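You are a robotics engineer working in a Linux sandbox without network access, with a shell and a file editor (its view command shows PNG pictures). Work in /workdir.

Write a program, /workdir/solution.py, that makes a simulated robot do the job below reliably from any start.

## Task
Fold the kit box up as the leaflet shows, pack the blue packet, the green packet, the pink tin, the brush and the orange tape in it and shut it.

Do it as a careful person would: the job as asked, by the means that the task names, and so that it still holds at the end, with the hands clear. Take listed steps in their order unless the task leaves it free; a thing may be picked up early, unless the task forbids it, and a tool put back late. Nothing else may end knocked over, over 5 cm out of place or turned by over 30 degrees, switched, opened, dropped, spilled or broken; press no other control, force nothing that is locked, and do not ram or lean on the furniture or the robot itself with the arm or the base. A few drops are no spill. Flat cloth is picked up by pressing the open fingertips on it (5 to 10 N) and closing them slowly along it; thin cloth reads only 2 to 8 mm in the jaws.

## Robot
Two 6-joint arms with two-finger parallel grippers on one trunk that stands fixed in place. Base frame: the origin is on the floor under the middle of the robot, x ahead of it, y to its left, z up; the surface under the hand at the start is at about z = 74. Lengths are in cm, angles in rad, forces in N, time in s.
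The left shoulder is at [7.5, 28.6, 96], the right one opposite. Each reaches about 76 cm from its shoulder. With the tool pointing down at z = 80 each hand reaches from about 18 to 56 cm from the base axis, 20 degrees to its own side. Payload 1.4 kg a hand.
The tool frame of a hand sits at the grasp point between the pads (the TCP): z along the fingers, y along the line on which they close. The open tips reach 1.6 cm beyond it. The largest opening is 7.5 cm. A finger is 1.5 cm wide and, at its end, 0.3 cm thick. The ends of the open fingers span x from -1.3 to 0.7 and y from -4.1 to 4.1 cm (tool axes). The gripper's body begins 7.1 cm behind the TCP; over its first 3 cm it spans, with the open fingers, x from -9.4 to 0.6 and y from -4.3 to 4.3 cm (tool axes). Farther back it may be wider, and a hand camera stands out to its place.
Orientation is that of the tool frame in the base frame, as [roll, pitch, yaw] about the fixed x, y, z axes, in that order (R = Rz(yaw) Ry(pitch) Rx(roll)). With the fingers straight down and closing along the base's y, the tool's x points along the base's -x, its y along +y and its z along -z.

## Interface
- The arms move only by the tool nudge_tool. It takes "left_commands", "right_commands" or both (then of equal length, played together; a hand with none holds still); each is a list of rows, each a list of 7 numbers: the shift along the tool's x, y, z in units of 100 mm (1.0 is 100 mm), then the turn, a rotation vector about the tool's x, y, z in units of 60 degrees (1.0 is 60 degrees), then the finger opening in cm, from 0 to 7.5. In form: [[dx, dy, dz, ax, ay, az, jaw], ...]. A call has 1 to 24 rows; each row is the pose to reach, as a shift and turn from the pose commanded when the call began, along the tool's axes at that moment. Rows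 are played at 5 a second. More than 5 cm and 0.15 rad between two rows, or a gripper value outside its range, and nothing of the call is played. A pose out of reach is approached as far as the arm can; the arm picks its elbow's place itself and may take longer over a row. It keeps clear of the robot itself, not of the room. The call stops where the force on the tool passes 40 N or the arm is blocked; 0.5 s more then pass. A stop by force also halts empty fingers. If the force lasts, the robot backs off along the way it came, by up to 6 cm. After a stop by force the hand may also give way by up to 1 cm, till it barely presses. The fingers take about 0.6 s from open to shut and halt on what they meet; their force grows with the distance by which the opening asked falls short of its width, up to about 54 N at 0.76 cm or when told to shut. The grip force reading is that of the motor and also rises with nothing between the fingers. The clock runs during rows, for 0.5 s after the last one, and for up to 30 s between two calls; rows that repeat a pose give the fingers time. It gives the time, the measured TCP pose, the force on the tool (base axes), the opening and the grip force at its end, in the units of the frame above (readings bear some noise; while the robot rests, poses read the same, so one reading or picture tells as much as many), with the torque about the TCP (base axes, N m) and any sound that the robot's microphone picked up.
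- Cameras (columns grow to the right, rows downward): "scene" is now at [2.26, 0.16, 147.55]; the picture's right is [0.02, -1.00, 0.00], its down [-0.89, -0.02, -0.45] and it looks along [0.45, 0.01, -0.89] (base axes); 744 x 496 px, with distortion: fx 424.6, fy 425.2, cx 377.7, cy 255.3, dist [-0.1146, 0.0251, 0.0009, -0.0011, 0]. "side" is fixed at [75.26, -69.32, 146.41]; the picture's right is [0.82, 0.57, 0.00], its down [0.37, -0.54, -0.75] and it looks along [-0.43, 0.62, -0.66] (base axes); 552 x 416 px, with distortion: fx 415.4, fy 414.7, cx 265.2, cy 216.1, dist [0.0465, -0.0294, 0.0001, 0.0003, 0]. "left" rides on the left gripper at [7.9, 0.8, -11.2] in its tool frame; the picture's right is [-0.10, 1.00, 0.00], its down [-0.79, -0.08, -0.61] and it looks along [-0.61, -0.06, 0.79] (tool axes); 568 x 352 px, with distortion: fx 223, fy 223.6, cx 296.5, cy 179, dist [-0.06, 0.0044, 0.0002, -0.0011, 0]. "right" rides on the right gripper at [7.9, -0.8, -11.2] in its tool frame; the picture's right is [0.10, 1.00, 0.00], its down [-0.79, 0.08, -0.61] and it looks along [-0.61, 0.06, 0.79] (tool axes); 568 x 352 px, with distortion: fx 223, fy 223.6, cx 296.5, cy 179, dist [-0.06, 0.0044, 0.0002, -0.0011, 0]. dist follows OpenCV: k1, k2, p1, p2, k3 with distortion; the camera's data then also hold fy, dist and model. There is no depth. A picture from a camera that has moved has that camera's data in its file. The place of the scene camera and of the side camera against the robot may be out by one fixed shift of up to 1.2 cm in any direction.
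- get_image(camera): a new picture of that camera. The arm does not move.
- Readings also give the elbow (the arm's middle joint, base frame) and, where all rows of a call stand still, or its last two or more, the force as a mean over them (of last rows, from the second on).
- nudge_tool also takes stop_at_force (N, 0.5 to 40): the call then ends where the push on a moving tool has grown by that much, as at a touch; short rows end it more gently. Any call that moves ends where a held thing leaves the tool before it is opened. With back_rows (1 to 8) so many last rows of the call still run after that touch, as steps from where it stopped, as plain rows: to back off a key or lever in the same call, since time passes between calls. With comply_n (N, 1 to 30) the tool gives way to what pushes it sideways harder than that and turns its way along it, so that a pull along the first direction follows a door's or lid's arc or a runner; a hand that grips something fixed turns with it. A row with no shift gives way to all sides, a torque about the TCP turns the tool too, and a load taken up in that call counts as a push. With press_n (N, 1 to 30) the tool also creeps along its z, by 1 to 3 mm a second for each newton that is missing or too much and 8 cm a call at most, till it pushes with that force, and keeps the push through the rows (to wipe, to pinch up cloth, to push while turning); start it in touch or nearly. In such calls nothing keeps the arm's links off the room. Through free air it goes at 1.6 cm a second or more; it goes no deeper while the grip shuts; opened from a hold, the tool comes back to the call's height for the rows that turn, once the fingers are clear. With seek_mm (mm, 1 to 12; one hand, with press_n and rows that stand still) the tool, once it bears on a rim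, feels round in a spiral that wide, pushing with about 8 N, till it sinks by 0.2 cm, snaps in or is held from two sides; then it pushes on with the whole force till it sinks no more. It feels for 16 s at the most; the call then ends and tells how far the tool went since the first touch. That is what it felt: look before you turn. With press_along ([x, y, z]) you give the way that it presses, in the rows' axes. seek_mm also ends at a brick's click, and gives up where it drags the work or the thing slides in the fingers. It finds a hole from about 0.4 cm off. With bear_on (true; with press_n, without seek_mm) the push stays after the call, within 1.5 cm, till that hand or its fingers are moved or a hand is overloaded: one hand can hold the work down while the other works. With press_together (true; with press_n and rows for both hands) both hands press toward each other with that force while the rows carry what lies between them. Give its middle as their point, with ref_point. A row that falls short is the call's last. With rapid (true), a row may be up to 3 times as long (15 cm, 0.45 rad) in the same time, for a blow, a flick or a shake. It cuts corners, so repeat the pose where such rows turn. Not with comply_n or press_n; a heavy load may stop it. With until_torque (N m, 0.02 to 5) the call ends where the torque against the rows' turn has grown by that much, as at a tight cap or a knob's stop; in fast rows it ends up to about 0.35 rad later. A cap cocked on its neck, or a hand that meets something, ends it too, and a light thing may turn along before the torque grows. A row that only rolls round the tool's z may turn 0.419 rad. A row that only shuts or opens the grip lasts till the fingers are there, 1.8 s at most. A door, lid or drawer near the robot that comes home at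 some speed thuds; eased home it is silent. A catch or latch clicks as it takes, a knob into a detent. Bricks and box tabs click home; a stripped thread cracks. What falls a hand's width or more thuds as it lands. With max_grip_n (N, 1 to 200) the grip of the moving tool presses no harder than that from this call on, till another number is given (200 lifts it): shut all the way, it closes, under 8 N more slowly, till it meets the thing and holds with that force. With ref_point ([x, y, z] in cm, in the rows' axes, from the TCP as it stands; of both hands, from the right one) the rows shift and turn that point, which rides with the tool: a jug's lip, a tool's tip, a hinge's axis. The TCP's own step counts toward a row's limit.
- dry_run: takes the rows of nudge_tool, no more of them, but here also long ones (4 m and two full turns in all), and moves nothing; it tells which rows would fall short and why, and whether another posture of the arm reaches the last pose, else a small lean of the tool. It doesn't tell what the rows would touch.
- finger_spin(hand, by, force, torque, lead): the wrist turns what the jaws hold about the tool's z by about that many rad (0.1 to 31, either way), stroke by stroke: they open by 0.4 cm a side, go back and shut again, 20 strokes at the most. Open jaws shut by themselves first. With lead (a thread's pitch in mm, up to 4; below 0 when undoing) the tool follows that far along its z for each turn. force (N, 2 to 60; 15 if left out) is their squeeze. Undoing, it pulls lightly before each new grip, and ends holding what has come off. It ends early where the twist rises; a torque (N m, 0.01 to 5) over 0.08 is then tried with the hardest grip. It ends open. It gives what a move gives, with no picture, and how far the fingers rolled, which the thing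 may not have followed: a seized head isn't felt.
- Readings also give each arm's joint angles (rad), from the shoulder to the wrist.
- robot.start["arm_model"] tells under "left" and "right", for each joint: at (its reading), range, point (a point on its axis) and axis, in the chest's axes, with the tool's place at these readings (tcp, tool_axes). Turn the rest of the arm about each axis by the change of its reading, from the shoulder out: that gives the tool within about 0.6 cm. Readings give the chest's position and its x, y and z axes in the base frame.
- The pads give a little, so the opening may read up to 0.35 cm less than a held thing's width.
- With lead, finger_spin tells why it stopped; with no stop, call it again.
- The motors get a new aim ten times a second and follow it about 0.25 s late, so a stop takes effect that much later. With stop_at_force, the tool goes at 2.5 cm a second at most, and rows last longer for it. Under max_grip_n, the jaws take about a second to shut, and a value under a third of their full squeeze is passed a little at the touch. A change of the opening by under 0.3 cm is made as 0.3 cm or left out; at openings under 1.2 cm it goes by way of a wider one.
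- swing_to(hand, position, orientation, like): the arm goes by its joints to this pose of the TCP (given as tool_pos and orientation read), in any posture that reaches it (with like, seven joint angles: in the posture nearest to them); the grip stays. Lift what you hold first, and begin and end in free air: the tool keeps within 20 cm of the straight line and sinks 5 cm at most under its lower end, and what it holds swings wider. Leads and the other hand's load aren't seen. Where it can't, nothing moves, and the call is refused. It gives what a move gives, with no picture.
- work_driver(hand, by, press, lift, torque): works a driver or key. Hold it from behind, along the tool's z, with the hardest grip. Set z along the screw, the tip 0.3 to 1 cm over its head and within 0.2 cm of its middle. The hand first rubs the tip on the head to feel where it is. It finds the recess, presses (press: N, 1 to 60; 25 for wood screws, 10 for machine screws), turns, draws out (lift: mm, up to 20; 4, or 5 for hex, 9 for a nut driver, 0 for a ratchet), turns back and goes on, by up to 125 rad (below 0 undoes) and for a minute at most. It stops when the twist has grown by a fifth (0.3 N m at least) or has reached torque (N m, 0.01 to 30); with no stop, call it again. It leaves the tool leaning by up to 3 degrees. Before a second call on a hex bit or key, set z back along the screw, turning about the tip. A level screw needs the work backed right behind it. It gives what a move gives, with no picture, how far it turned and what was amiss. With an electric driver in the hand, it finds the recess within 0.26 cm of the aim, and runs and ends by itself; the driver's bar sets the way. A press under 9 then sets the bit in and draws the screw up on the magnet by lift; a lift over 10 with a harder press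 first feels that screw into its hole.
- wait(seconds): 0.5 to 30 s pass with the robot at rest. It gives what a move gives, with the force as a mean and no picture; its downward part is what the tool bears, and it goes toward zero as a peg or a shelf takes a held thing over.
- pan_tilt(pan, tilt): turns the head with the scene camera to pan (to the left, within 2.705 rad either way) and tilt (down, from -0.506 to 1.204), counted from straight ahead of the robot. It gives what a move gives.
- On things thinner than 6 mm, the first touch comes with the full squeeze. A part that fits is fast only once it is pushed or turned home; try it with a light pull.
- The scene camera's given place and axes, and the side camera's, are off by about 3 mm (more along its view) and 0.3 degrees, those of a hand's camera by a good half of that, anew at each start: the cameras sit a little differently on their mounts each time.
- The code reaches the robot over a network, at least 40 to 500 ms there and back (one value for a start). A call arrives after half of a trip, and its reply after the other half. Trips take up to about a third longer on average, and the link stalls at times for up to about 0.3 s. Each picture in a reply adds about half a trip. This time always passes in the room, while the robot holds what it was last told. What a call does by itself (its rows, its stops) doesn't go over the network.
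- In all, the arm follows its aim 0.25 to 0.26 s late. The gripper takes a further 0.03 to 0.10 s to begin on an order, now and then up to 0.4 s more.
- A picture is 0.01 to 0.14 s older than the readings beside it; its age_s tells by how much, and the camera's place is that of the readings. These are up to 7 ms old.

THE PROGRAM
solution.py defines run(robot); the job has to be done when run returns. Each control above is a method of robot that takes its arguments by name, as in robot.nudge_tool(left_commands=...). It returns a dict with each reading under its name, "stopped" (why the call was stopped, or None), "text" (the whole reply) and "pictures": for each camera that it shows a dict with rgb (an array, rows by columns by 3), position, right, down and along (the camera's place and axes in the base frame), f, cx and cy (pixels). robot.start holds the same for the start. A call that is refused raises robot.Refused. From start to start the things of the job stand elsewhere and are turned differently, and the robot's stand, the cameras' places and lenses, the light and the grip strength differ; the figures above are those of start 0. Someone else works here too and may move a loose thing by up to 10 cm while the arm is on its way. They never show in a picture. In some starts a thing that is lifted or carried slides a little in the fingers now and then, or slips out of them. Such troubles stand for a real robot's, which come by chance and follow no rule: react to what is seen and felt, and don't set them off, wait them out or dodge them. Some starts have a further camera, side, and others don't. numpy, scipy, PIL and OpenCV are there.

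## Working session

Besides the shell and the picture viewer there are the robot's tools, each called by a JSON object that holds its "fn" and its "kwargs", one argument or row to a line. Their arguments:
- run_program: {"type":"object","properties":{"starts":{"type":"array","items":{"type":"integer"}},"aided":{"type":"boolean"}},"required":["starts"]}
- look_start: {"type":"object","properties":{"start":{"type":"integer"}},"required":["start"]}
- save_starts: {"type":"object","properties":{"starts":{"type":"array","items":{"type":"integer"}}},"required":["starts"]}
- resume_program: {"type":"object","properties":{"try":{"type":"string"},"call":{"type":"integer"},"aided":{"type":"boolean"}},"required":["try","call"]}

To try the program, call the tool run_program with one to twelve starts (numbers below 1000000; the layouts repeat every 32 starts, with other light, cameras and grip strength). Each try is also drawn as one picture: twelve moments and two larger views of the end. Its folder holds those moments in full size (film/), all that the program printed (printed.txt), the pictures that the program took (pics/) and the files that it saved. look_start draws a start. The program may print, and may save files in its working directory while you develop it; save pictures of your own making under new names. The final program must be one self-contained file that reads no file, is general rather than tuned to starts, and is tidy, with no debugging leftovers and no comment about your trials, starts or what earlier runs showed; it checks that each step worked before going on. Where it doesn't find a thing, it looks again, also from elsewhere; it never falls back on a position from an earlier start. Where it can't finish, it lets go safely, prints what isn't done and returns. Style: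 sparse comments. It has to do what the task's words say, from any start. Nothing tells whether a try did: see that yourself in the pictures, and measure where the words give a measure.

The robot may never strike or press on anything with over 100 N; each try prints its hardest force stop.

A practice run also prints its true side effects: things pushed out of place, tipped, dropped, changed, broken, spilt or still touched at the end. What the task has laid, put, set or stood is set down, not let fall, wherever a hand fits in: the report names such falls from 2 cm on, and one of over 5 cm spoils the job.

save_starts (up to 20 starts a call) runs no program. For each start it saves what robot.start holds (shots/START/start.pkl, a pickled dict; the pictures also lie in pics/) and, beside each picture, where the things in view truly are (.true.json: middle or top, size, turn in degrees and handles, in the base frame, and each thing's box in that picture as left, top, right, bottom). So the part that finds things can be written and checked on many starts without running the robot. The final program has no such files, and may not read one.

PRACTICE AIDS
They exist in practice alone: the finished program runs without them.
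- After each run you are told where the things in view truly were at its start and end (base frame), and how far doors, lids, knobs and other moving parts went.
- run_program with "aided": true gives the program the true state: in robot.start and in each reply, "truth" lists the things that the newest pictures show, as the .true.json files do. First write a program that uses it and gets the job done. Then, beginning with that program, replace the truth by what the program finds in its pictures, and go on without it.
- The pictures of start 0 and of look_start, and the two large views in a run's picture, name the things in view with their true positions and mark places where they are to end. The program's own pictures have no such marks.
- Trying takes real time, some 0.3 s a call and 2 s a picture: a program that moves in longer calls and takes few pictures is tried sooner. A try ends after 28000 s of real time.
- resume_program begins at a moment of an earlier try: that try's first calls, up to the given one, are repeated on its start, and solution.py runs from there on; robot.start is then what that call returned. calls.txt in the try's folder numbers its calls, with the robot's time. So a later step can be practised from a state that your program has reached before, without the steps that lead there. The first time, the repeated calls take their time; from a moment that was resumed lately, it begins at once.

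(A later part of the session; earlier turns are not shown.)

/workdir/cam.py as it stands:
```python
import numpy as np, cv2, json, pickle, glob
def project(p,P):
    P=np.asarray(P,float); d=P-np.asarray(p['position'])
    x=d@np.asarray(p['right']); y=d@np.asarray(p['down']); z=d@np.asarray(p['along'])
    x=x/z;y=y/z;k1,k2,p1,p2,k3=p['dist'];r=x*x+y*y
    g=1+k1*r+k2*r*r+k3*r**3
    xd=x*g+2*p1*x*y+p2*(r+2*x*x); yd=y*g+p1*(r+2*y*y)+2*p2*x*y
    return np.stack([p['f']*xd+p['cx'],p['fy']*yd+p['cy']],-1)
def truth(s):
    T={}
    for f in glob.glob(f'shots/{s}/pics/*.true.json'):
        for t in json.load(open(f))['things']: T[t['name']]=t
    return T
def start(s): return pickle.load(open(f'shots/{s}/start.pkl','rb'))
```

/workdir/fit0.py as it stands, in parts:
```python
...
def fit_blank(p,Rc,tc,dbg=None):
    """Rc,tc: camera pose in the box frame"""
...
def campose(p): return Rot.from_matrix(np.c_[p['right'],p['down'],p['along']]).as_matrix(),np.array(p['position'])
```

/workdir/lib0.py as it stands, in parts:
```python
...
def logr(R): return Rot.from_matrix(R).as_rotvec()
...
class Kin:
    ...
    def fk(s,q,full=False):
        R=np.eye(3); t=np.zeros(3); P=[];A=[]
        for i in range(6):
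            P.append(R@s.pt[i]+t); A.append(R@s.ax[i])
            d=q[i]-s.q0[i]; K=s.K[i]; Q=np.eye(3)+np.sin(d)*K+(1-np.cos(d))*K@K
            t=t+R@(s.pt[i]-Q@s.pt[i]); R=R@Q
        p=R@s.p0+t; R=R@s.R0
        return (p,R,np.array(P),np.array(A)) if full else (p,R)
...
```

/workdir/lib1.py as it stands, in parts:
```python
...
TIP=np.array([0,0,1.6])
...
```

View /workdir/v/a.png

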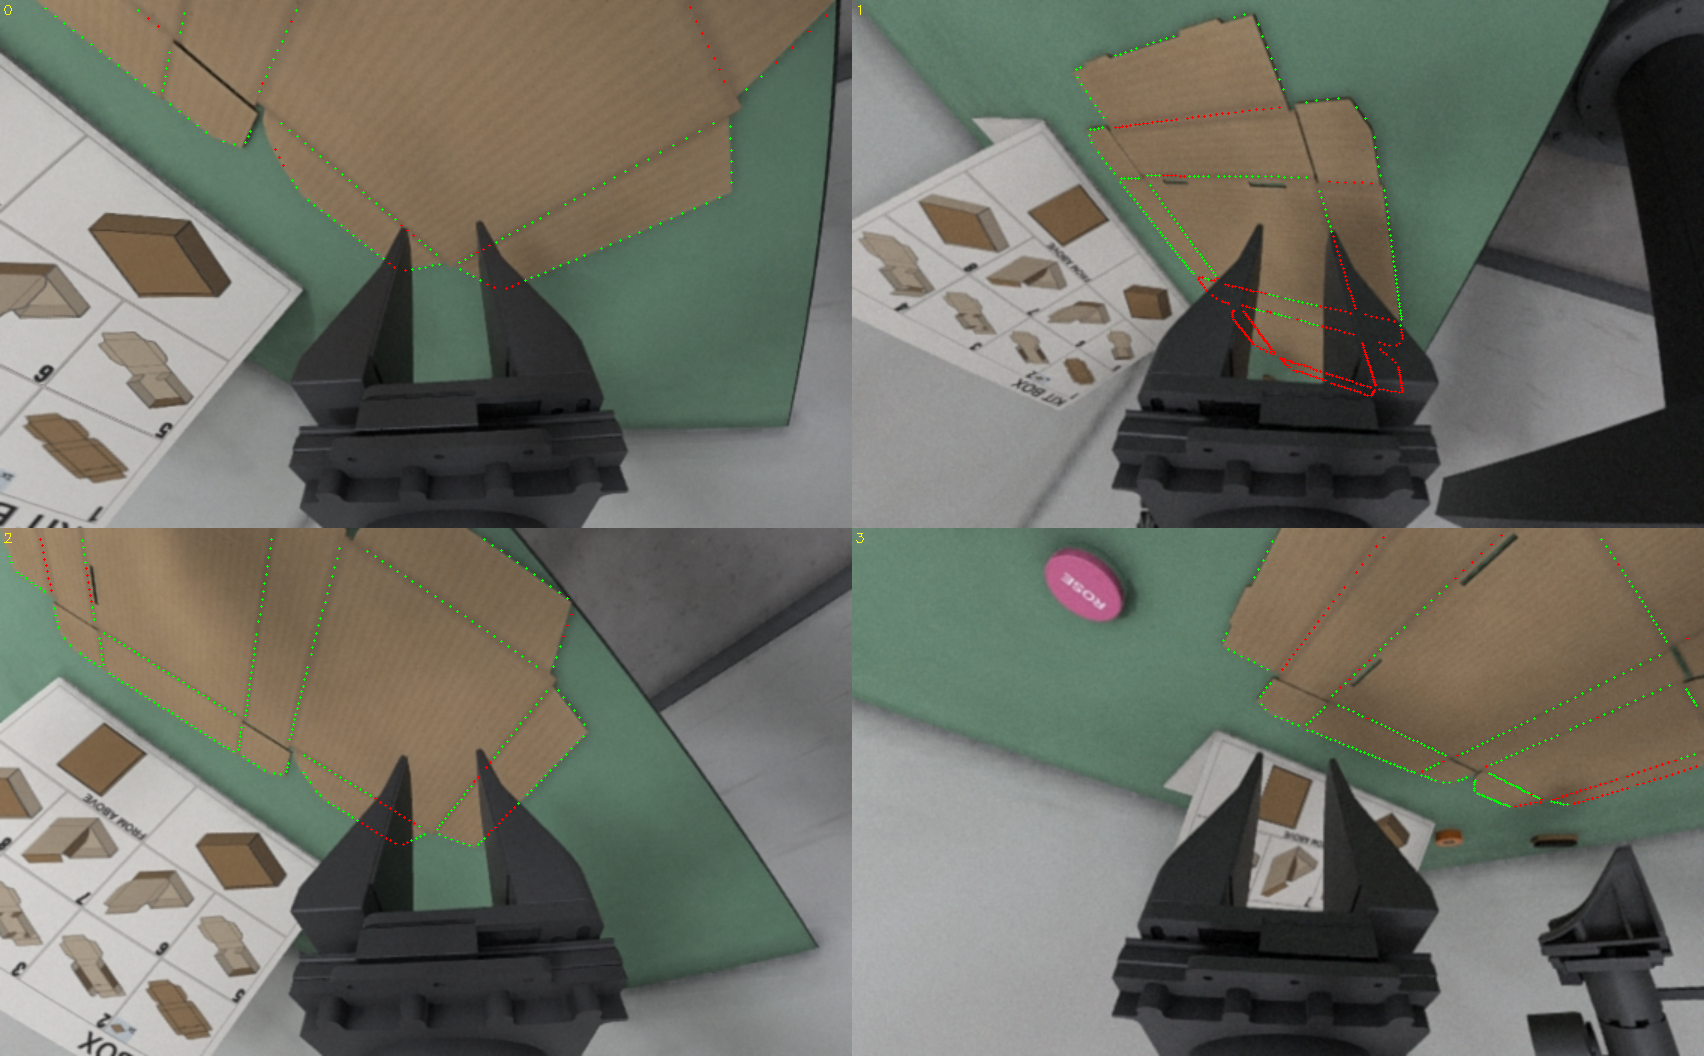

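```bash
cd /workdir; cat > an3.py <<'E'
from cam import *
for f in 'lib0 lib1 box fit0'.split(): exec(open(f+'.py').read())
np.set_printoptions(precision=2,suppress=True,linewidth=190)
OUT=pickle.load(open('v/hid.pkl','rb'))
for s in OUT:
  st=start(s)
  for h in ('left','right'):
    k=Kin(st['arm_model'][h],np.array(st['chest position'])); rows=[];Y=[]
    for hh,r,qc,dR,dt,n,sd in OUT[s]:
        if hh!=h or sd[:3].max()>.26: continue
        q=np.array(r[h+'_joint angles'])[k.J]; p,R,P,A=k.fk(q,True); tip=p+R@TIP
        J=np.r_[np.cross(A,tip-P).T,20*A.T]*np.pi/180
        M=[(1.2,(P[1]+P[2])/2,1),(1.,(P[2]+P[3])/2,2),(.45,P[4],3),(.35,P[5],4),(.6,p+R@[-4,0,-8],5)]
        g=np.array([sum(m*9.8*np.cross(c-P[j],[0,0,-.01])@A[j] for m,c,l in M if l>=j) for j in range(6)])
        C=np.zeros((6,6)); C[:3,:3]=R; C[3:,3:]=R*20*np.pi/180; C[:3,3:]=np.cross(R.T,R@(TIP-[7.9,0,-11.2])).T*np.pi/180
        rows.append(dict(off=J,cam=C,flex=J*g,back=J*np.sign(qc-q),sg=J*np.tanh(g/.1),base=np.eye(6)[:,:3])); Y.append(np.r_[dt,20*logr(dR)])
    Y=np.concatenate(Y); pri=dict(off=1.5,cam=.18,flex=np.array([.1,.1,.1,.5,.5,.5]),back=.2,sg=.3,base=.05)
    for use in (['off'],['off','cam','base'],['off','cam','base','flex'],['off','cam','base','flex','back'],['off','cam','base','flex','sg']):
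        A=np.vstack([np.hstack([r[u] for u in use]) for r in rows]); w=np.concatenate([np.ones(rows[0][u].shape[1])/pri[u] for u in use])*.06
        c=np.linalg.solve(A.T@A+np.diag(w**2),A.T@Y); e=(Y-A@c).reshape(-1,6)
        print(s,h[0],len(rows),use[-1],'pos',e[:,:3].std(0),'rot',np.degrees(e[:,3:].std(0)/20),c[:6],c[15:] if len(use)>3 else '')
E
python3 an3.py
```

```text
11 l 21 off pos [0.08 0.14 0.1 ] rot [0.21 0.23 0.2 ] [-1.09  0.67 -0.76  1.47 -1.05  1.8 ] 
11 l 21 base pos [0.06 0.1  0.07] rot [0.14 0.16 0.21] [-0.74  0.76 -0.61  1.33 -0.83  2.08] 
11 l 21 flex pos [0.06 0.11 0.06] rot [0.15 0.11 0.21] [-0.75  1.01 -0.82  1.3  -0.91  2.07] [ 0.   -0.03 -0.01  0.38  0.22  0.09]
11 l 21 back pos [0.05 0.06 0.04] rot [0.11 0.11 0.13] [-0.64  0.94 -1.21  1.28 -0.85  2.19] [ 0.   -0.    0.07  0.27  0.07  0.04 -0.14 -0.1  -0.02 -0.05 -0.09 -0.1 ]
11 l 21 sg pos [0.06 0.1  0.06] rot [0.14 0.11 0.2 ] [-0.74  0.92 -0.78  1.15 -0.9   2.07] [ 0.   -0.02 -0.01  0.4  -0.24  0.08  0.    0.04 -0.03  0.17  0.1   0.29]
11 r 17 off pos [0.14 0.17 0.26] rot [0.16 0.2  0.2 ] [-0.52 -1.77  2.01 -1.35 -1.11  1.32] 
11 r 17 base pos [0.08 0.1  0.09] rot [0.16 0.16 0.21] [-0.24  0.04  0.5  -1.58 -0.9   1.55] 
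11 r 17 flex pos [0.06 0.1  0.08] rot [0.18 0.18 0.2 ] [-0.32 -1.16  0.72 -1.65 -0.94  1.48] [0.   0.07 0.02 0.41 0.04 0.03]
11 r 17 back pos [0.05 0.04 0.08] rot [0.16 0.18 0.1 ] [-0.38 -1.23  0.7  -1.55 -1.02  1.39] [ 0.    0.08  0.03  0.3   0.03 -0.01 -0.15 -0.04 -0.03 -0.02 -0.07 -0.05]
11 r 17 sg pos [0.06 0.1  0.08] rot [0.18 0.18 0.2 ] [-0.32 -1.12  0.69 -1.59 -0.94  1.48] [ 0.    0.07  0.01  0.41  0.03  0.03  0.   -0.04  0.03 -0.06  0.    0.1 ]
4 l 20 off pos [0.1  0.24 0.29] rot [0.21 0.19 0.21] [ 1.34 -2.71  2.88 -3.07  2.38  0.26] 
4 l 20 base pos [0.11 0.14 0.12] rot [0.17 0.16 0.21] [ 0.84 -0.68  1.33 -3.55  2.12 -0.21] 
4 l 20 flex pos [0.1  0.13 0.08] rot [0.18 0.25 0.21] [ 0.82 -2.59  2.32 -3.43  2.14 -0.23] [ 0.    0.14 -0.09  0.08  1.2   0.07]
4 l 20 back pos [0.08 0.11 0.08] rot [0.19 0.23 0.09] [ 0.97 -2.57  2.13 -3.41  2.23 -0.09] [ 0.    0.14 -0.07  0.12  0.9   0.03 -0.16 -0.01  0.   -0.02 -0.09 -0.1 ]
4 l 20 sg pos [0.09 0.13 0.08] rot [0.19 0.25 0.21] [ 0.84 -2.66  2.28 -3.46  2.16 -0.21] [ 0.    0.15 -0.1   0.15 -0.2   0.06  0.   -0.11  0.09  0.04  0.31  0.2 ]
4 r 17 off pos [0.12 0.23 0.16] rot [0.18 0.2  0.2 ] [-0.22  1.12 -1.37  2.13  0.74  5.14] 
4 r 17 base pos [0.07 0.16 0.08] rot [0.18 0.17 0.2 ] [ 0.03  0.36 -0.44  1.89  1.12  5.3 ] 
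4 r 17 flex pos [0.06 0.17 0.08] rot [0.17 0.14 0.2 ] [ 0.    0.64 -0.88  1.49  1.02  5.27] [ 0.   -0.02  0.05  0.65 -0.4   0.04]
4 r 17 back pos [0.04 0.12 0.05] rot [0.1  0.13 0.07] [-0.06  0.36 -0.92  1.67  0.86  5.17] [ 0.    0.    0.08  0.46 -0.48  0.   -0.19 -0.11 -0.05 -0.06 -0.13  0.  ]
4 r 17 sg pos [0.06 0.17 0.08] rot [0.17 0.14 0.2 ] [-0.01  0.68 -0.87  1.43  1.03  5.26] [ 0.   -0.02  0.05  0.62 -0.06  0.03  0.    0.03 -0.03  0.06 -0.09  0.12]
27 l 18 off pos [0.09 0.13 0.07] rot [0.15 0.25 0.21] [-1.25  0.31 -0.15  0.23 -1.79  4.44] 
27 l 18 base pos [0.06 0.11 0.07] rot [0.16 0.16 0.21] [-1.22  0.38  0.14 -0.02 -1.56  4.4 ] 
27 l 18 flex pos [0.06 0.11 0.07] rot [0.16 0.14 0.21] [-1.25 -0.34  0.5   0.01 -1.63  4.38] [ 0.    0.05 -0.07  0.45  0.16  0.04]
27 l 18 back pos [0.06 0.06 0.06] rot [0.13 0.13 0.13] [-1.19 -0.51  0.02 -0.04 -1.57  4.45] [ 0.    0.09  0.02  0.46 -0.   -0.   -0.15 -0.11  0.   -0.   -0.11 -0.07]
27 l 18 sg pos [0.06 0.11 0.07] rot [0.16 0.14 0.21] [-1.24 -0.39  0.5  -0.06 -1.62  4.38] [ 0.    0.06 -0.07  0.48 -0.3   0.04  0.   -0.02  0.02  0.07  0.11  0.13]
27 r 16 off pos [0.08 0.27 0.05] rot [0.13 0.26 0.19] [-1.43  0.95 -0.95  0.93 -2.48  2.98] 
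27 r 16 base pos [0.06 0.17 0.07] rot [0.11 0.2  0.2 ] [-0.75  0.44  0.19  0.37 -2.02  3.52] 
27 r 16 flex pos [0.05 0.17 0.07] rot [0.13 0.16 0.2 ] [-0.81 -0.07  0.17  0.2  -2.07  3.46] [ 0.    0.03  0.02  0.43 -0.32  0.02]
27 r 16 back pos [0.05 0.11 0.06] rot [0.1  0.16 0.13] [-0.91 -0.34  0.11  0.37 -2.23  3.33] [ 0.    0.05  0.04  0.35 -0.36 -0.02 -0.18 -0.07 -0.01 -0.05 -0.07 -0.03]
27 r 16 sg pos [0.05 0.17 0.06] rot [0.13 0.16 0.21] [-0.82 -0.02  0.14  0.19 -2.07  3.45] [ 0.    0.03  0.02  0.41 -0.06  0.02  0.   -0.    0.01  0.01 -0.08  0.06]
```

```bash
cd /workdir; mkdir -p src; cat > src/a_base.py <<'E'
import numpy as np
import cv2
from scipy.spatial.transform import Rotation

DEG = np.pi / 180
EX, EY, EZ = np.eye(3)
HANDS = ('left', 'right')
TIP = np.array([0.05, 0., 1.6])


class Trouble(Exception):
    """A step that cannot be completed."""


def vec(*a):
    return np.array(a, float)


def unit(v):
    v = np.asarray(v, float)
    return v / np.linalg.norm(v)


def skew(a):
    return np.array([[0, -a[2], a[1]], [a[2], 0, -a[0]], [-a[1], a[0], 0]], float)


def rotv(v):
    return cv2.Rodrigues(np.asarray(v, float))[0]


def logr(R):
    w = vec(R[2, 1] - R[1, 2], R[0, 2] - R[2, 0], R[1, 0] - R[0, 1]) / 2
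    s, c = np.sqrt(w @ w), (R[0, 0] + R[1, 1] + R[2, 2] - 1) / 2
    if c < -0.9:
        return Rotation.from_matrix(R).as_rotvec()
    return w * (np.arctan2(s, c) / s if s > 1e-9 else 1.)


def cross(a, b):
    a, b = np.asarray(a, float), np.asarray(b, float)
    return a[..., [1, 2, 0]] * b[..., [2, 0, 1]] - a[..., [2, 0, 1]] * b[..., [1, 2, 0]]


def frame(z, x):
    z = unit(z)
    x = unit(np.asarray(x, float) - z * (z @ x))
    return np.c_[x, cross(z, x), z]


def wrap(a, period=2 * np.pi):
    return (a + period / 2) % period - period / 2

E
cat > src/c_arm.py <<'E'

# ---------------------------------------------------------------- arms

JOINTS = [0, 1, 3, 4, 5, 6]
STIFF = vec(80, 80, 80, 10, 10, 10)                      # N m / rad
DRAG, LOAD_DRAG = vec(.42, .42, .36, .11, .115, .115), 0.15
FLEX = vec(.04, .04, .03, .42, .35, .35) * DEG           # rad / N m, beyond the encoders
PLAY = vec(.16, .07, .02, .03, .08, .06) * DEG


class Arm:
    """Kinematics of one arm and a model of its soft joints."""

    def __init__(self, name, start):
        m, chest = start['arm_model'][name], np.array(start['chest position'])
        self.name, self.side = name, 1 if name == 'left' else -1
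        self.q0 = np.array(m['at'])[JOINTS]
        self.lo, self.hi = np.array(m['range'])[JOINTS].T
        self.points = np.array(m['point'])[JOINTS] + chest
        self.axes = np.array([unit(m['axis'][j]) for j in JOINTS])
        self.gens = [(skew(a), skew(a) @ skew(a)) for a in self.axes]
        self.p0 = np.array(m['tcp']) + chest
        self.R0 = Rotation.from_matrix(np.array(m['tool_axes']).T).as_matrix()
        self.offset = np.zeros(6)
        self.read(start)
        self.cmd = self.q.copy()
        self.aim = self.fk(self.q)[:2]
        self.jaw = self.width
        self.rub = np.zeros(6)
        self.force = np.zeros(3)
        self.goal = None

    def fk(self, q):
        R, t = np.eye(3), np.zeros(3)
        P, A = np.empty((6, 3)), np.empty((6, 3))
        d = q - self.q0
        s, c = np.sin(d), 1 - np.cos(d)
        for i, (K, KK) in enumerate(self.gens):
            P[i], A[i] = R @ self.points[i] + t, R @ self.axes[i]
            R = R + R @ (s[i] * K + c[i] * KK)
            t = P[i] - R @ self.points[i]
        return R @ self.p0 + t, R @ self.R0, P, A

    def ik(self, p, R, q, steps=40):
        """Joint angles for a TCP pose, and what is left of the error in cm."""
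        q = np.array(q, float)
        for _ in range(steps):
            pc, Rc, P, A = self.fk(q)
            e = np.concatenate([p - pc, 20 * logr(R @ Rc.T)])
            if e @ e < 1e-5:
                break
            J = np.vstack([cross(A, pc - P).T, 20 * A.T])
            d = np.linalg.solve(J.T @ J + np.eye(6) * min(4., .05 + e @ e), J.T @ e)
            new = np.clip(q + d * min(1., .5 / max(abs(d).max(), 1e-9)), self.lo, self.hi)
            if abs(new - q).max() < 1e-5:
                break
            q = new
        return q, float(np.sqrt(e @ e))

    def read(self, reply):
        p = np.array(reply[self.name + '_tool_pos'])
        R = Rotation.from_euler('xyz', reply[self.name + '_orientation']).as_matrix()
        self.q = self.ik(p, R, np.array(reply[self.name + '_joint angles'])[JOINTS])[0]
        self.width = reply[self.name + '_grip_width']

    def torques(self, q, force, ref=TIP):
        """Joint torques of the arm's weight and of a push by the tool."""
        p, R, P, A = self.fk(q)
        mass = vec(0, 1.2, 1., .45, .35, .6) * 9.8
        at = np.array([P[0], (P[1] + P[2]) / 2, (P[2] + P[3]) / 2, P[4], P[5], p + R @ vec(-4, 0, -8)])
        moment = np.cumsum((mass[:, None] * at)[::-1], 0)[::-1] - np.cumsum(mass[::-1])[::-1, None] * P
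        weight = (cross(moment, -EZ) * A).sum(1) / 100
        return weight, cross(A, p + R @ ref - P) @ force / 100

    def hidden(self, q, force, rub):
        """True joint angles minus read ones."""
        weight, push = self.torques(q, force)
        return self.offset + FLEX * (weight - push) - PLAY * rub

    def true_q(self):
        return self.q + self.hidden(self.q, self.force, self.rub)

    def pose(self, ref=TIP):
        p, R = self.fk(self.true_q())[:2]
        return p + R @ ref, R

    def lag(self):
        """Joint torques that the motors exert beyond the arm's weight."""
        return (self.cmd - self.q) * STIFF

    def felt(self, ref=TIP):
        """The push of the tool, as the joints' deflection shows it."""
        p, R, P, A = self.fk(self.q)
        weight, push = self.torques(self.q, self.force, ref)
        drag = DRAG + LOAD_DRAG * abs(push - weight)
        J = cross(A, p + R @ ref - P) / 100 / drag[:, None]
        return np.linalg.lstsq(J, self.lag() / drag - self.rub, rcond=None)[0]

    def commands(self, track, ref=TIP):
        """Motor aims for a list of (true joint angles, push): deflection and friction are added in."""
        out, last, rub = [], self.q if self.goal is None else self.goal, self.rub
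        for theta, force in track:
            weight, push = self.torques(theta, force, ref)
            q = theta - self.offset - FLEX * (weight - push)
            rub = np.clip(rub + (q - last) / (0.12 * DEG), -1, 1)
            last = q
            drag = DRAG + LOAD_DRAG * abs(push - weight)
            out.append(np.clip(q + PLAY * rub + (push + rub * drag) / STIFF, self.lo + .004, self.hi - .004))
        self.rub, self.goal, self.force = rub, last, np.array(track[-1][1], float)
        return out

E
cat > src/x_dev.py <<'E'
import pickle
np.set_printoptions(precision=2,suppress=True,linewidth=170)
class X:
    def __init__(s,robot):
        s.robot=robot; s.r=robot.start; s.arm={h:Arm(h,s.r) for h in HANDS}; s.T={}; s.upd(s.r); s.D=[]
        s.way={h:(a.true_q(),) for h,a in s.arm.items()}
    def upd(s,r):
        for t in r.get('truth',[]): s.T[t['name']]=t
    def pic(s,*cams):
        for c in cams: r=s.robot.get_image(camera=c); s.upd(r)
        s.last=r
        return r['pictures'][c]
    def ang(s,r=None):
        return {t['name'][8:].replace('left ','l').replace('right ','r'):t['now'] for t in (r or s.r).get('truth',[]) if abs(t.get('now',0))>.5}
    def box(s):
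        b=s.T['kit box']; R=rotv([0,0,np.radians(b['yaw'])]); c=np.array([*b['centre'][:2],74.])
        s.Rb,s.c=R,c
        return (lambda u,v,z: c+R@np.array([u,v,z],float)),R
    def send(s,Q,J,tag='',hold=1,ref=TIP,**kw):
        n=max(len(q) for q in Q.values())+hold
        for i in range(0,n,24):
            args={}
            for h in Q:
                a=s.arm[h]; pc,Rc=a.aim; rows=[]
                for k in range(i,min(n,i+24)):
                    a.cmd=Q[h][min(k,len(Q[h])-1)]; a.jaw=J[h][min(k,len(J[h])-1)]; p,R=a.aim=a.fk(a.cmd)[:2]
                    rows.append([*(Rc.T@(p-pc)/10),*(logr(Rc.T@R)/(np.pi/3)),a.jaw])
                args[h+'_commands']=rows
            r=s.r=s.robot.nudge_tool(**args,**kw); s.upd(r)
            for a in s.arm.values(): a.read(r)
            extra=[l for l in r['text'].split('\n') if not l.startswith(('left_','right_','clock','chest','head','left joints','right joints'))]
            if extra: print('  !',extra)
        if tag is not None:
          for h in Q:
            a=s.arm[h]; p,R=a.pose(ref); Rb=s.Rb
            print(tag,h[0],Rb.T@(p-s.c),'e',Rb.T@(p-a.fk(s.way[h][0])[0]-a.fk(s.way[h][0])[1]@ref),'F',(Rb.T@a.felt(ref)).round(1),'w',a.width,s.ang())
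        return r
    def track(s,h,wps,v=3,ref=TIP):
        a=s.arm[h]; th=s.way[h][0]; p0,R0=a.fk(th)[:2]; p0=p0+R0@ref; F0=a.force; j0=a.jaw; T=[];J=[]
        for w in wps:
            p,R,F,j=(list(w)+[None]*3)[:4]; p=p0 if p is None else np.array(p,float); R=R0 if R is None else R; F=F0 if F is None else np.array(F,float); j=j0 if j is None else j
            d=logr(R0.T@R); n=int(max(np.linalg.norm(p-p0)/v,np.linalg.norm(d)/min(.1,v*.06),np.linalg.norm(F-F0)/2))+1
            for k in range(1,n+1):
                t=k/n; Rk=R0@rotv(d*t); th,e=a.ik(p0+(p-p0)*t-Rk@ref,Rk,th); T.append((th,F0+(F-F0)*t)); J.append(j0+(j-j0)*t)
            if e>.1: print('  ik short',h,round(e,2),th)
            p0,R0,F0,j0=p,R,F,j
        s.way[h]=(th,)
        return a.commands(T,ref),J
    def path(s,h,wps,v=3,ref=TIP,**kw):
        Q,J=s.track(h,wps,v,ref); return s.send({h:Q},{h:J},ref=ref,**kw)
    def go(s,h,p,R=None,F=None,j=None,**kw): return s.path(h,[(p,R,F,j)],**kw)
    def both(s,W,v=3,**kw):
        t={h:s.track(h,W[h],v) for h in W}; return s.send({h:t[h][0] for h in t},{h:t[h][1] for h in t},**kw)
    def calib(s):
        B,Rb=s.box(); rows={h:[] for h in HANDS}; Y={h:[] for h in HANDS}
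        for (x,y,z),tilt,roll in (((40,16,90),.2,0),((38,13,86),.3,1.1),((50,14,88),.6,-.9),((36,18,84),0,-.5)):
            W={}
            for h,a in s.arm.items():
                p=vec(x,y*a.side+2,z); rad=unit([x-6,p[1]-30*a.side,0])
                W[h]=[(p,rotv(cross(rad,EZ)*tilt)@rotv(EZ*roll*a.side)@frame(-EZ,-rad),None,3)]
            s.both(W,tag=None)
            for h,a in s.arm.items():
                p=s.pic(h); Rc,tc=campose(p); pr,Rr,P,A=a.fk(a.q); pt,Rt=a.fk(a.true_q())[:2]; Q=Rt@Rr.T
                Rc,tc=Q@Rc,pt+Q@(tc-pr)
                R,t,n,m,sd,rms=fit_blank(p,Rb.T@Rc,Rb.T@(tc-s.c)); R=Rb@R;t=Rb@t+s.c
                if sd[:3].max()>.3: continue
                J=np.r_[cross(A,tc-P).T,20*A.T]; C=np.zeros((6,6)); C[:3,:3]=Rt; C[3:,3:]=Rt*20
                rows[h].append(np.c_[J,C]); Y[h].append(np.r_[t-tc,20*logr(R@Rc.T)])
        for h,a in s.arm.items():
            A=np.vstack(rows[h]); y=np.concatenate(Y[h]); w=.08/np.r_[np.ones(6)*2*DEG,[.13]*3,[.17*DEG]*3]
            c=np.linalg.solve(A.T@A+np.diag(w**2),A.T@y); a.offset=c[:6]; s.way[h]=(s.way[h][0]+c[:6],)
            print('cal',h,len(rows[h]),c[:6]/DEG,c[6:9],(y-A@c).std().round(2))
E
cat > e4.py <<'E'
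def run(robot):
    x=X(robot); x.calib(); B,Rb=x.box(); D=lambda *a:Rb@vec(*a)
    RL=frame(D(.35,-.55,-.8),D(-1,0,0))
    x.go('left',B(1,3,6),RL,j=0); x.path('left',[(B(1,3,1),),(B(1,3,.3),),(None,None,(0,0,-10))],v=.5)
    ref=TIP+vec(0,0,0)
    RR=frame(D(.25,.1,-.95),D(0,-1,0))
    x.go('right',B(-16.2,-3,5),RR,j=0)
    x.path('right',[(B(-16.2,-3,1),),(B(-16.2,-3,0),),(None,None,D(0,0,-1))],v=.3,tag='land')
    x.go('right',B(-15.5,-3,0),None,D(5,0,-1),v=.2,tag='push'); x.pic('right')
    def arc(a): return B(-10.15-5.3*np.cos(a*DEG),-3,5*np.sin(a*DEG)),None,D(5*np.cos(a*DEG)+np.sin(a*DEG),0,np.cos(a*DEG)-5*np.sin(a*DEG)*np.cos(a*DEG))
    for a in (10,20,35,50):
        x.path('right',[arc(a)],v=.3,tag=f'a{a}')
    x.pic('right','side')
    for u in (-12,-10.5,-9,-8):
        x.go('right',B(u,-3,3.3),None,D(1,0,0),v=.4,tag=f'u{u}')
        x.go('right',B(-15,-3,3.5),None,D(0,0,0),v=1,tag='back',hold=3)
    x.pic('right','scene','side')
    print(x.ang(robot.wait(seconds=10)))
E
cat src/a_base.py box.py fit0.py src/c_arm.py src/x_dev.py e4.py > solution.py
```

```text
(no output)
```

{"fn": "run_program", "kwargs": {
  "starts": [11],
  "aided": true
}}

```text
start 11: the program crashed; ended at 4 s after 2 calls; force stops 0; side effects: none; picture: runs/007_start11/film.png
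truly, at the start (base frame, cm): kit box middle [49.5, -1.9, 74.1], turned 13.0 degrees; blue packet middle [43.0, -38.9, 74.9], turned -87.0 degrees; kit box inside top [49.4, -1.8, 74.3], turned 13.0 degrees; green packet middle [61.7, -36.9, 74.9], turned 159.0 degrees; pink tin middle [64.7, -28.5, 74.8], turned -102.0 degrees; brush middle [54.5, 52.0, 74.9], turned 142.0 degrees; orange tape middle [69.8, 36.7, 74.9], turned -47.0 degrees; kit box lid flap middle [41.7, 30.9, 74.1], turned to 0.0 degrees (shut 90.0, open 0.0); kit box left lid wing middle [32.7, 18.0, 74.1], turned to 0.0 degrees (shut 90.0, open 0.0); kit box lid middle [44.2, 20.4, 74.1], turned to 0.0 degrees (shut 90.0, open 0.0); kit box right lid wing middle [55.5, 23.4, 74.1], turned to 0.0 degrees (shut 90.0, open 0.0); kit box left front ear middle [39.8, -16.3, 74.1], turned to -0.0 degrees (shut 90.0, open 0.0)
truly, at the end (base frame, cm): kit box middle [49.5, -1.9, 74.1], turned 13.0 degrees; blue packet middle [43.0, -38.9, 74.9], turned -87.0 degrees; kit box inside top [49.4, -1.8, 74.3], turned 13.0 degrees; green packet middle [61.7, -36.9, 74.9], turned 159.0 degrees; pink tin middle [64.7, -28.5, 74.8], turned -102.0 degrees; brush middle [54.5, 52.0, 74.9], turned 142.0 degrees; orange tape middle [69.8, 36.7, 74.9], turned -47.0 degrees; kit box left front ear middle [39.8, -16.3, 74.1], turned to -0.0 degrees (shut 90.0, open 0.0); kit box lid middle [44.2, 20.4, 74.1], turned to 0.0 degrees (shut 90.0, open 0.0); kit box left lid wing middle [32.7, 18.0, 74.1], turned to 0.0 degrees (shut 90.0, open 0.0); kit box left side middle [37.1, -4.8, 74.1], turned to 0.0 degrees (shut 90.0, open 0.0); kit box back wall middle [46.8, 9.5, 74.1], turned to -0.0 degrees (shut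 90.0, open 0.0); kit box left back ear middle [34.4, 6.5, 74.1], turned to 0.0 degrees (shut 90.0, open 0.0); kit box front wall middle [52.1, -13.3, 74.1], turned to -0.0 degrees (shut 90.0, open 0.0); kit box lid flap middle [41.7, 30.9, 74.1], turned to 0.0 degrees (shut 90.0, open 0.0); kit box wall top middle [52.8, -16.1, 74.1], turned to -0.0 degrees (shut 90.0, open 0.0)
truly, parts that move: kit box lid flap turns from 90 (shut) to 0 (open) degrees: 0 at the start, 0 to 0 on the way, 0 at the end; kit box left lid wing turns from 90 (shut) to 0 (open) degrees: 0 at the start, 0 to 0 on the way, 0 at the end; kit box lid turns from 90 (shut) to 0 (open) degrees: 0 at the start, 0 to 0 on the way, 0 at the end; kit box right lid wing turns from 90 (shut) to 0 (open) degrees: 0 at the start, 0 to 0 on the way, 0 at the end; kit box left front ear turns from 90 (shut) to 0 (open) degrees: -0 at the start, -0 to -0 on the way, -0 at the end; kit box left side turns from 90 (shut) to 0 (open) degrees: 0 at the start, 0 to 0 on the way, 0 at the end; kit box back wall turns from 90 (shut) to 0 (open) degrees: -0 at the start, -0 to -0 on the way, -0 at the end; kit box left back ear turns from 90 (shut) to 0 (open) degrees: 0 at the start, 0 to 0 on the way, 0 at the end
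Traceback (most recent call last):
  File "solution.py", line 320, in run
    x=X(robot); x.calib(); B,Rb=x.box(); D=lambda *a:Rb@vec(*a)
                ~~~~~~~^^
  File "solution.py", line 309, in calib
    p=s.pic(h); Rc,tc=campose(p); pr,Rr,P,A=a.fk(a.q); pt,Rt=a.fk(a.true_q())[:2]; Q=Rt@Rr.T
                      ~~~~~~~^^^
  File "solution.py", line 135, in campose
    def campose(p): return Rot.from_matrix(np.c_[p['right'],p['down'],p['along']]).as_matrix(),np.array(p['position'])
                           ^^^
NameError: name 'Rot' is not defined. Did you mean: 'rotv'?
```

```bash
cd /workdir; sed -i 's/Rot\.from_matrix/Rotation.from_matrix/' fit0.py; cat > mock.py <<'E'
"""Kinematic stand-in to catch coding errors and unreachable rows before a real try."""
import sys,runpy,copy,numpy as np,cv2,os
from scipy.spatial.transform import Rotation
from cam import start,truth
G=runpy.run_path('solution.py'); Arm,rotv=G['Arm'],G['rotv']
class Mock:
    class Refused(Exception): pass
    def __init__(s,n):
        s.start=start(n); s.start['truth']=list(truth(n).values()); s.a={h:Arm(h,s.start) for h in ('left','right')}; s.n=0
        s.aim={h:a.fk(a.q)[:2] for h,a in s.a.items()}; s.mount={}
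        for h,(p,R) in s.aim.items():
            c=s.start['pictures'][h]; s.mount[h]=(R.T@(c['position']-p),R.T@np.c_[c['right'],c['down'],c['along']])
    def reply(s):
        r={k:v for k,v in s.start.items() if k not in('pictures','arm_model')}; r['text']='clock: 0'; r['pictures']={}; s.n+=1
        for h,a in s.a.items():
            p,R=a.fk(a.q)[:2]; r[h+'_tool_pos']=list(p); r[h+'_orientation']=list(Rotation.from_matrix(R).as_euler('xyz')); r[h+'_joint angles']=list(np.insert(a.q,2,0)); r[h+'_grip_width']=a.jaw
        return r
    def nudge_tool(s,left_commands=None,right_commands=None,**kw):
        for h,rows in (('left',left_commands),('right',right_commands)):
            if rows is None: continue
            assert 1<=len(rows)<=24; p0,R0=s.aim[h]; a=s.a[h]; lp,lR=p0,R0
            for r in np.array(rows):
                p,R=p0+R0@r[:3]*10,R0@rotv(r[3:6]*np.pi/3); assert 0<=r[6]<=7.5
                if np.linalg.norm(p-lp)>5 or np.linalg.norm(G['logr'](lR.T@R))>.15: raise s.Refused('row too long')
                a.q,e=a.ik(p,R,a.q); a.jaw=r[6]; lp,lR=p,R
            s.aim[h]=p,R
        return s.reply()
    def wait(s,seconds): return s.reply()
    def pan_tilt(s,pan,tilt): return s.reply()
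    def get_image(s,camera):
        c=dict(s.start['pictures'][camera])
        if camera in s.a:
            p,R=s.a[camera].fk(s.a[camera].q)[:2]; t,Q=s.mount[camera]; c['position']=p+R@t; c['right'],c['down'],c['along']=(R@Q).T
            sc=s.start['pictures']['scene']; H,W=c['rgb'].shape[:2]; u,v=np.meshgrid(np.arange(W),np.arange(H))
            m=cv2.undistortPoints(np.stack([u,v],-1).reshape(-1,1,2).astype(float),np.array([[c['f'],0,c['cx']],[0,c['fy'],c['cy']],[0,0,1]]),np.array(c['dist'],float)).reshape(H,W,2)
            d=np.dstack([m,np.ones((H,W))])@(R@Q).T; P=c['position']+d*((74.3-c['position'][2])/np.minimum(d[...,2],-.01))[...,None]
            from cam import project
            m=project(sc,P).astype(np.float32); c['rgb']=cv2.remap(sc['rgb'],m[...,0],m[...,1],1)
        return dict(pictures={camera:c},truth=s.start['truth'],text='taken',stopped=None)
m=Mock(int(sys.argv[1])); os.makedirs('/tmp/mock',exist_ok=True); os.chdir('/tmp/mock') if 0 else None
G['run'](m); print('calls',m.n)
E
cat src/a_base.py box.py fit0.py src/c_arm.py src/x_dev.py e4.py > solution.py; python3 mock.py 11 2>&1 | grep -v "^a\|^back\|^u" | cut -c1-150
```

```text
cal left 4 [-0.12  0.6  -0.59 -0.41 -0.19 -0.42] [-0.02 -0.01 -0.08] 0.07
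cal right 4 [ 0.43  0.58 -0.52 -0.69  0.03  0.78] [ 0.02  0.03 -0.04] 0.05
 l [0.75 3.1  4.68] e [-0.25  0.1  -1.32] F [-2.   3.6  4.7] w 0.0 {}
 l [-3.73  8.19 -6.33] e [-4.72  5.19 -6.63] F [-0.1  1.   4.3] w 0.0 {}
Traceback (most recent call last):
  File "/workdir/mock.py", line 41, in <module>
    G['run'](m); print('calls',m.n)
    ~~~~~~~~^^^
  File "solution.py", line 325, in run
    x.go('right',B(-16.2,-3,5),RR,j=0)
    ~~~~^^^^^^^^^^^^^^^^^^^^^^^^^^^^^^
  File "solution.py", line 297, in go
    def go(s,h,p,R=None,F=None,j=None,**kw): return s.path(h,[(p,R,F,j)],**kw)
                                                    ~~~~~~^^^^^^^^^^^^^^^^^^^^
  File "solution.py", line 296, in path
    Q,J=s.track(h,wps,v,ref); return s.send({h:Q},{h:J},ref=ref,**kw)
                                     ~~~~~~^^^^^^^^^^^^^^^^^^^^^^^^^^
  File "solution.py", line 275, in send
    r=s.r=s.robot.nudge_tool(**args,**kw); s.upd(r)
          ~~~~~~~~~~~~~~~~~~^^^^^^^^^^^^^
  File "/workdir/mock.py", line 24, in nudge_tool
    if np.linalg.norm(p-lp)>5 or np.linalg.norm(G['logr'](lR.T@R))>.15: raise s.Refused('row too long')
                                                                        ^^^^^^^^^^^^^^^^^^^^^^^^^^^^^^^
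Mock.Refused: row too long
```

{"fn": "run_program", "kwargs": {
  "starts": [11],
  "aided": true
}}

```text
start 11: the program crashed; ended at 22 s after 15 calls; force stops 0; side effects: wj kit is still touched; picture: runs/008_start11/film.png
truly, at the start (base frame, cm): kit box middle [49.5, -1.9, 74.1], turned 13.0 degrees; blue packet middle [43.0, -38.9, 74.9], turned -87.0 degrees; kit box inside top [49.4, -1.8, 74.3], turned 13.0 degrees; green packet middle [61.7, -36.9, 74.9], turned 159.0 degrees; pink tin middle [64.7, -28.5, 74.8], turned -102.0 degrees; brush middle [54.5, 52.0, 74.9], turned 142.0 degrees; orange tape middle [69.8, 36.7, 74.9], turned -47.0 degrees; kit box lid flap middle [41.7, 30.9, 74.1], turned to 0.0 degrees (shut 90.0, open 0.0); kit box left lid wing middle [32.7, 18.0, 74.1], turned to 0.0 degrees (shut 90.0, open 0.0); kit box lid middle [44.2, 20.4, 74.1], turned to 0.0 degrees (shut 90.0, open 0.0); kit box right lid wing middle [55.5, 23.4, 74.1], turned to 0.0 degrees (shut 90.0, open 0.0); kit box left front ear middle [39.8, -16.3, 74.1], turned to -0.0 degrees (shut 90.0, open 0.0)
truly, at the end (base frame, cm): kit box middle [49.4, -1.9, 74.1], turned 13.0 degrees; blue packet middle [43.0, -38.9, 74.9], turned -87.0 degrees; kit box inside top [49.4, -1.7, 74.3], turned 13.0 degrees; green packet middle [61.7, -36.9, 74.9], turned 159.0 degrees; pink tin middle [64.7, -28.5, 74.8], turned -102.0 degrees; brush middle [54.5, 52.0, 74.9], turned 142.0 degrees; orange tape middle [69.8, 36.7, 74.9], turned -47.0 degrees; kit box back wall middle [46.8, 9.5, 74.1], turned to 0.0 degrees (shut 90.0, open 0.0); kit box left front ear middle [39.8, -16.3, 74.2], turned to -0.0 degrees (shut 90.0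, open 0.0); kit box right side middle [61.8, 1.0, 74.1], turned to 0.0 degrees (shut 90.0, open 0.0); kit box left side middle [37.1, -4.8, 74.1], turned to 0.0 degrees (shut 90.0, open 0.0); kit box right back ear middle [59.1, 12.4, 74.1], turned to 0.0 degrees (shut 90.0, open 0.0); kit box left back ear middle [34.4, 6.5, 74.1], turned to 0.0 degrees (shut 90.0, open 0.0); kit box front wall middle [52.1, -13.3, 74.1], turned to -0.0 degrees (shut 90.0, open 0.0); kit box wall top middle [52.8, -16.1, 74.1], turned to -0.0 degrees (shut 90.0, open 0.0); kit box lid middle [44.2, 20.4, 74.1], turned to -0.0 degrees (shut 90.0, open 0.0)
truly, parts that move: kit box lid flap turns from 90 (shut) to 0 (open) degrees: 0 at the start, 0 to 0 on the way, 0 at the end; kit box left lid wing turns from 90 (shut) to 0 (open) degrees: 0 at the start, 0 to 0 on the way, 0 at the end; kit box lid turns from 90 (shut) to 0 (open) degrees: 0 at the start, 0 to 0 on the way, -0 at the end; kit box right lid wing turns from 90 (shut) to 0 (open) degrees: 0 at the start, 0 to 0 on the way, 0 at the end; kit box left front ear turns from 90 (shut) to 0 (open) degrees: -0 at the start, -0 to -0 on the way, -0 at the end; kit box left side turns from 90 (shut) to 0 (open) degrees: 0 at the start, 0 to 0 on the way, 0 at the end; kit box back wall turns from 90 (shut) to 0 (open) degrees: -0 at the start, -0 to -0 on the way, 0 at the end; kit box left back ear turns from 90 (shut) to 0 (open) degrees: 0 at the start, 0 to 0 on the way, 0 at the end
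cal left 4 [-1.04  0.83 -1.38  1.43 -1.11  1.34] [ 0.03  0.13 -0.03] 0.07
cal right 4 [-0.31 -1.78  1.37 -1.55 -0.96  1.83] [ 0.24  0.09 -0.07] 0.05
 l [1.12 2.94 5.89] e [ 0.12 -0.06 -0.11] F [-0.1  0.1  0.1] w 0.0 {}
 l [0.94 2.99 0.2 ] e [-0.06 -0.01 -0.1 ] F [-0.3  1.  -8.7] w 0.0 {}
Traceback (most recent call last):
  File "solution.py", line 325, in run
    x.go('right',B(-16.2,-3,5),RR,j=0)
    ~~~~^^^^^^^^^^^^^^^^^^^^^^^^^^^^^^
  File "solution.py", line 297, in go
    def go(s,h,p,R=None,F=None,j=None,**kw): return s.path(h,[(p,R,F,j)],**kw)
                                                    ~~~~~~^^^^^^^^^^^^^^^^^^^^
  File "solution.py", line 296, in path
    Q,J=s.track(h,wps,v,ref); return s.send({h:Q},{h:J},ref=ref,**kw)
                                     ~~~~~~^^^^^^^^^^^^^^^^^^^^^^^^^^
  File "solution.py", line 275, in send
    r=s.r=s.robot.nudge_tool(**args,**kw); s.upd(r)
          ~~~~~~~~~~~~~~~~~~^^^^^^^^^^^^^
Refused: row 1 steps farther than a row can; nothing moved
```

```bash
cd /workdir; python3 - <<'E'
s=open('src/x_dev.py').read()
s=s.replace("""        n=max(len(q) for q in Q.values())+hold
""","""        n=max(len(q) for q in Q.values()); Q2={h:[] for h in Q}; J2={h:[] for h in Q}; last={h:s.arm[h].cmd for h in Q}
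        for k in range(n):
            new={h:Q[h][min(k,len(Q[h])-1)] for h in Q}; m=1
            for h in Q:
                (p0,R0),(p1,R1)=s.arm[h].fk(last[h])[:2],s.arm[h].fk(new[h])[:2]
                m=max(m,int(max(np.linalg.norm(p1-p0)/4.5,np.linalg.norm(logr(R0.T@R1))/.135))+1)
            for h in Q:
                for i in range(1,m+1): Q2[h].append(last[h]+(new[h]-last[h])*i/m); J2[h].append(J[h][min(k,len(J[h])-1)])
            last=new
        Q,J=Q2,J2; n=max(len(q) for q in Q.values())+hold
""")
open('src/x_dev.py','w').write(s)
E
cat src/a_base.py box.py fit0.py src/c_arm.py src/x_dev.py e4.py > solution.py; python3 mock.py 11 2>&1 | grep -i "short\|error\|calls" | cut -c1-150
```

```text
calls 22
```

{"fn": "run_program", "kwargs": {
  "starts": [11],
  "aided": true
}}

```text
start 11: the program ran to its end; ended at 72 s after 36 calls; force stops 0; side effects: wj kit is still touched; picture: runs/009_start11/film.png
truly, at the start (base frame, cm): kit box middle [49.5, -1.9, 74.1], turned 13.0 degrees; blue packet middle [43.0, -38.9, 74.9], turned -87.0 degrees; kit box inside top [49.4, -1.8, 74.3], turned 13.0 degrees; green packet middle [61.7, -36.9, 74.9], turned 159.0 degrees; pink tin middle [64.7, -28.5, 74.8], turned -102.0 degrees; brush middle [54.5, 52.0, 74.9], turned 142.0 degrees; orange tape middle [69.8, 36.7, 74.9], turned -47.0 degrees; kit box lid flap middle [41.7, 30.9, 74.1], turned to 0.0 degrees (shut 90.0, open 0.0); kit box left lid wing middle [32.7, 18.0, 74.1], turned to 0.0 degrees (shut 90.0, open 0.0); kit box lid middle [44.2, 20.4, 74.1], turned to 0.0 degrees (shut 90.0, open 0.0); kit box right lid wing middle [55.5, 23.4, 74.1], turned to 0.0 degrees (shut 90.0, open 0.0); kit box left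 front ear middle [39.8, -16.3, 74.1], turned to -0.0 degrees (shut 90.0, open 0.0)
truly, at the end (base frame, cm): kit box middle [49.6, -1.8, 74.1], turned 14.0 degrees; blue packet middle [43.0, -38.9, 74.9], turned -87.0 degrees; kit box inside top [49.6, -1.7, 74.3], turned 14.0 degrees; green packet middle [61.7, -36.9, 74.9], turned 159.0 degrees; pink tin middle [64.7, -28.5, 74.8], turned -102.0 degrees; brush middle [54.5, 52.0, 74.9], turned 142.0 degrees; orange tape middle [69.8, 36.7, 74.9], turned -47.0 degrees; kit box left side middle [37.2, -4.9, 74.2], turned to 0.2 degrees (shut 90.0, open 0.0); kit box back wall middle [46.8, 9.5, 74.1], turned to 0.0 degrees (shut 90.0, open 0.0); kit box left front ear middle [40.1, -16.3, 74.2], turned to -0.0 degrees (shut 90.0, open 0.0); kit box right side middle [61.9, 1.2, 74.2], turned to 0.1 degrees (shut 90.0, open 0.0); kit box right back ear middle [59.1, 12.5, 74.2], turned to 0.0 degrees (shut 90.0, open 0.0); kit box left back ear middle [34.5, 6.4, 74.2], turned to 0.1 degrees (shut 90.0, open 0.0); kit box front wall middle [52.4, -13.2, 74.1], turned to -0.0 degrees (shut 90.0, open 0.0); kit box wall top middle [53.1, -16.0, 74.1], turned to -0.0 degrees (shut 90.0, open 0.0); kit box lid middle [44.1, 20.4, 74.1], turned to -0.0 degrees (shut 90.0, open 0.0)
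truly, parts that move: kit box lid flap turns from 90 (shut) to 0 (open) degrees: 0 at the start, 0 to 0 on the way, 0 at the end; kit box left lid wing turns from 90 (shut) to 0 (open) degrees: 0 at the start, 0 to 0 on the way, 0 at the end; kit box lid turns from 90 (shut) to 0 (open) degrees: 0 at the start, 0 to 0 on the way, -0 at the end; kit box right lid wing turns from 90 (shut) to 0 (open) degrees: 0 at the start, 0 to 0 on the way, 0 at the end; kit box left front ear turns from 90 (shut) to 0 (open) degrees: -0 at the start, -0 to -0 on the way, -0 at the end; kit box left side turns from 90 (shut) to 0 (open) degrees: 0 at the start, 0 to 0.2 on the way, 0.2 at the end; kit box back wall turns from 90 (shut) to 0 (open) degrees: -0 at the start, -0 to -0 on the way, 0 at the end; kit box left back ear turns from 90 (shut) to 0 (open) degrees: 0 at the start, 0 to 0.1 on the way, 0.1 at the end
cal left 4 [-1.06  0.8  -1.34  1.4  -1.1   1.32] [ 0.01  0.13 -0.04] 0.07
cal right 4 [-0.32 -1.8   1.44 -1.61 -0.98  1.82] [ 0.23  0.09 -0.08] 0.04
 l [1.16 3.09 5.75] e [ 0.16  0.09 -0.25] F [-0.1 -0.3 -0.3] w 0.0 {}
 l [0.87 2.96 0.22] e [-0.13 -0.04 -0.08] F [-0.2  1.1 -8.6] w 0.0 {}
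 r [-16.21  -2.98   4.99] e [-0.01  0.02 -0.01] F [-0.1 -0.1 -0.1] w 0.0 {}
land r [-16.13  -2.94   0.35] e [0.07 0.06 0.35] F [ 1.3 -0.2 -4.9] w 0.0 {}
push r [-15.26  -3.02   0.3 ] e [ 0.24 -0.02  0.3 ] F [ 5.6  0.  -3.6] w 0.0 {}
a10 r [-11.96  -2.57   2.8 ] e [3.41 0.43 1.93] F [ 0.7  0.7 -0.1] w 0.0 {}
a20 r [-11.85  -2.61   3.18] e [3.29 0.39 1.47] F [-0.3  0.6  0.9] w 0.0 {}
a35 r [-11.98  -2.54   3.76] e [2.51 0.47 0.89] F [0.2 0.1 0.7] w 0.0 {}
a50 r [-11.63  -2.64   4.45] e [1.93 0.36 0.62] F [0.5 0.1 0.2] w 0.0 {}
u-12 r [-11.66  -2.87   3.43] e [0.34 0.13 0.13] F [ 1.1 -0.1 -1.6] w 0.0 {}
back r [-15.09  -3.05   3.47] e [-0.09 -0.05 -0.03] F [-0.3  0.   0.7] w 0.0 {}
u-10.5 r [-10.07  -2.92   3.37] e [0.43 0.08 0.07] F [ 0.8  0.  -0.4] w 0.0 {}
back r [-15.05  -2.98   3.48] e [-0.05  0.02 -0.02] F [-0.2 -0.1  0.5] w 0.0 {}
u-9 r [-8.66 -2.96  3.35] e [0.34 0.04 0.05] F [0.3 0.  0.4] w 0.0 {}
back r [-14.92  -2.87   3.27] e [ 0.08  0.13 -0.23] F [-0.3 -0.2  0.3] w 0.0 {}
u-8 r [-7.81 -3.02  3.39] e [ 0.2  -0.02  0.09] F [0.5 0.1 0.3] w 0.0 {}
back r [-14.9   -2.88   3.32] e [ 0.1   0.12 -0.18] F [-0.6 -0.2  0.6] w 0.0 {}
{}
```

```bash
cd /workdir; ls runs/009_start11/pics | grep png | tr '\n' ' '; python3 - <<'E'
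import cv2,glob,numpy as np
f=sorted(glob.glob('runs/009_start11/pics/*right.png'))[-3]
im=cv2.imread(f); print(f)
c=cv2.resize(im[120:200,245:345],None,fx=8,fy=8,interpolation=cv2.INTER_CUBIC); c=(255*(c/255.)**.6).astype(np.uint8)
cv2.imwrite('v/a.png',np.hstack([cv2.resize(im,(1033,640)),c]))
E
```

```text
000_left.png 000_right.png 000_scene.png 000_side.png 002_left.png 003_right.png 006_left.png 007_right.png 009_left.png 010_right.png 013_left.png 014_right.png 023_right.png 029_right.png 030_side.png 042_right.png 043_scene.png 044_side.png runs/009_start11/pics/023_right.png
```

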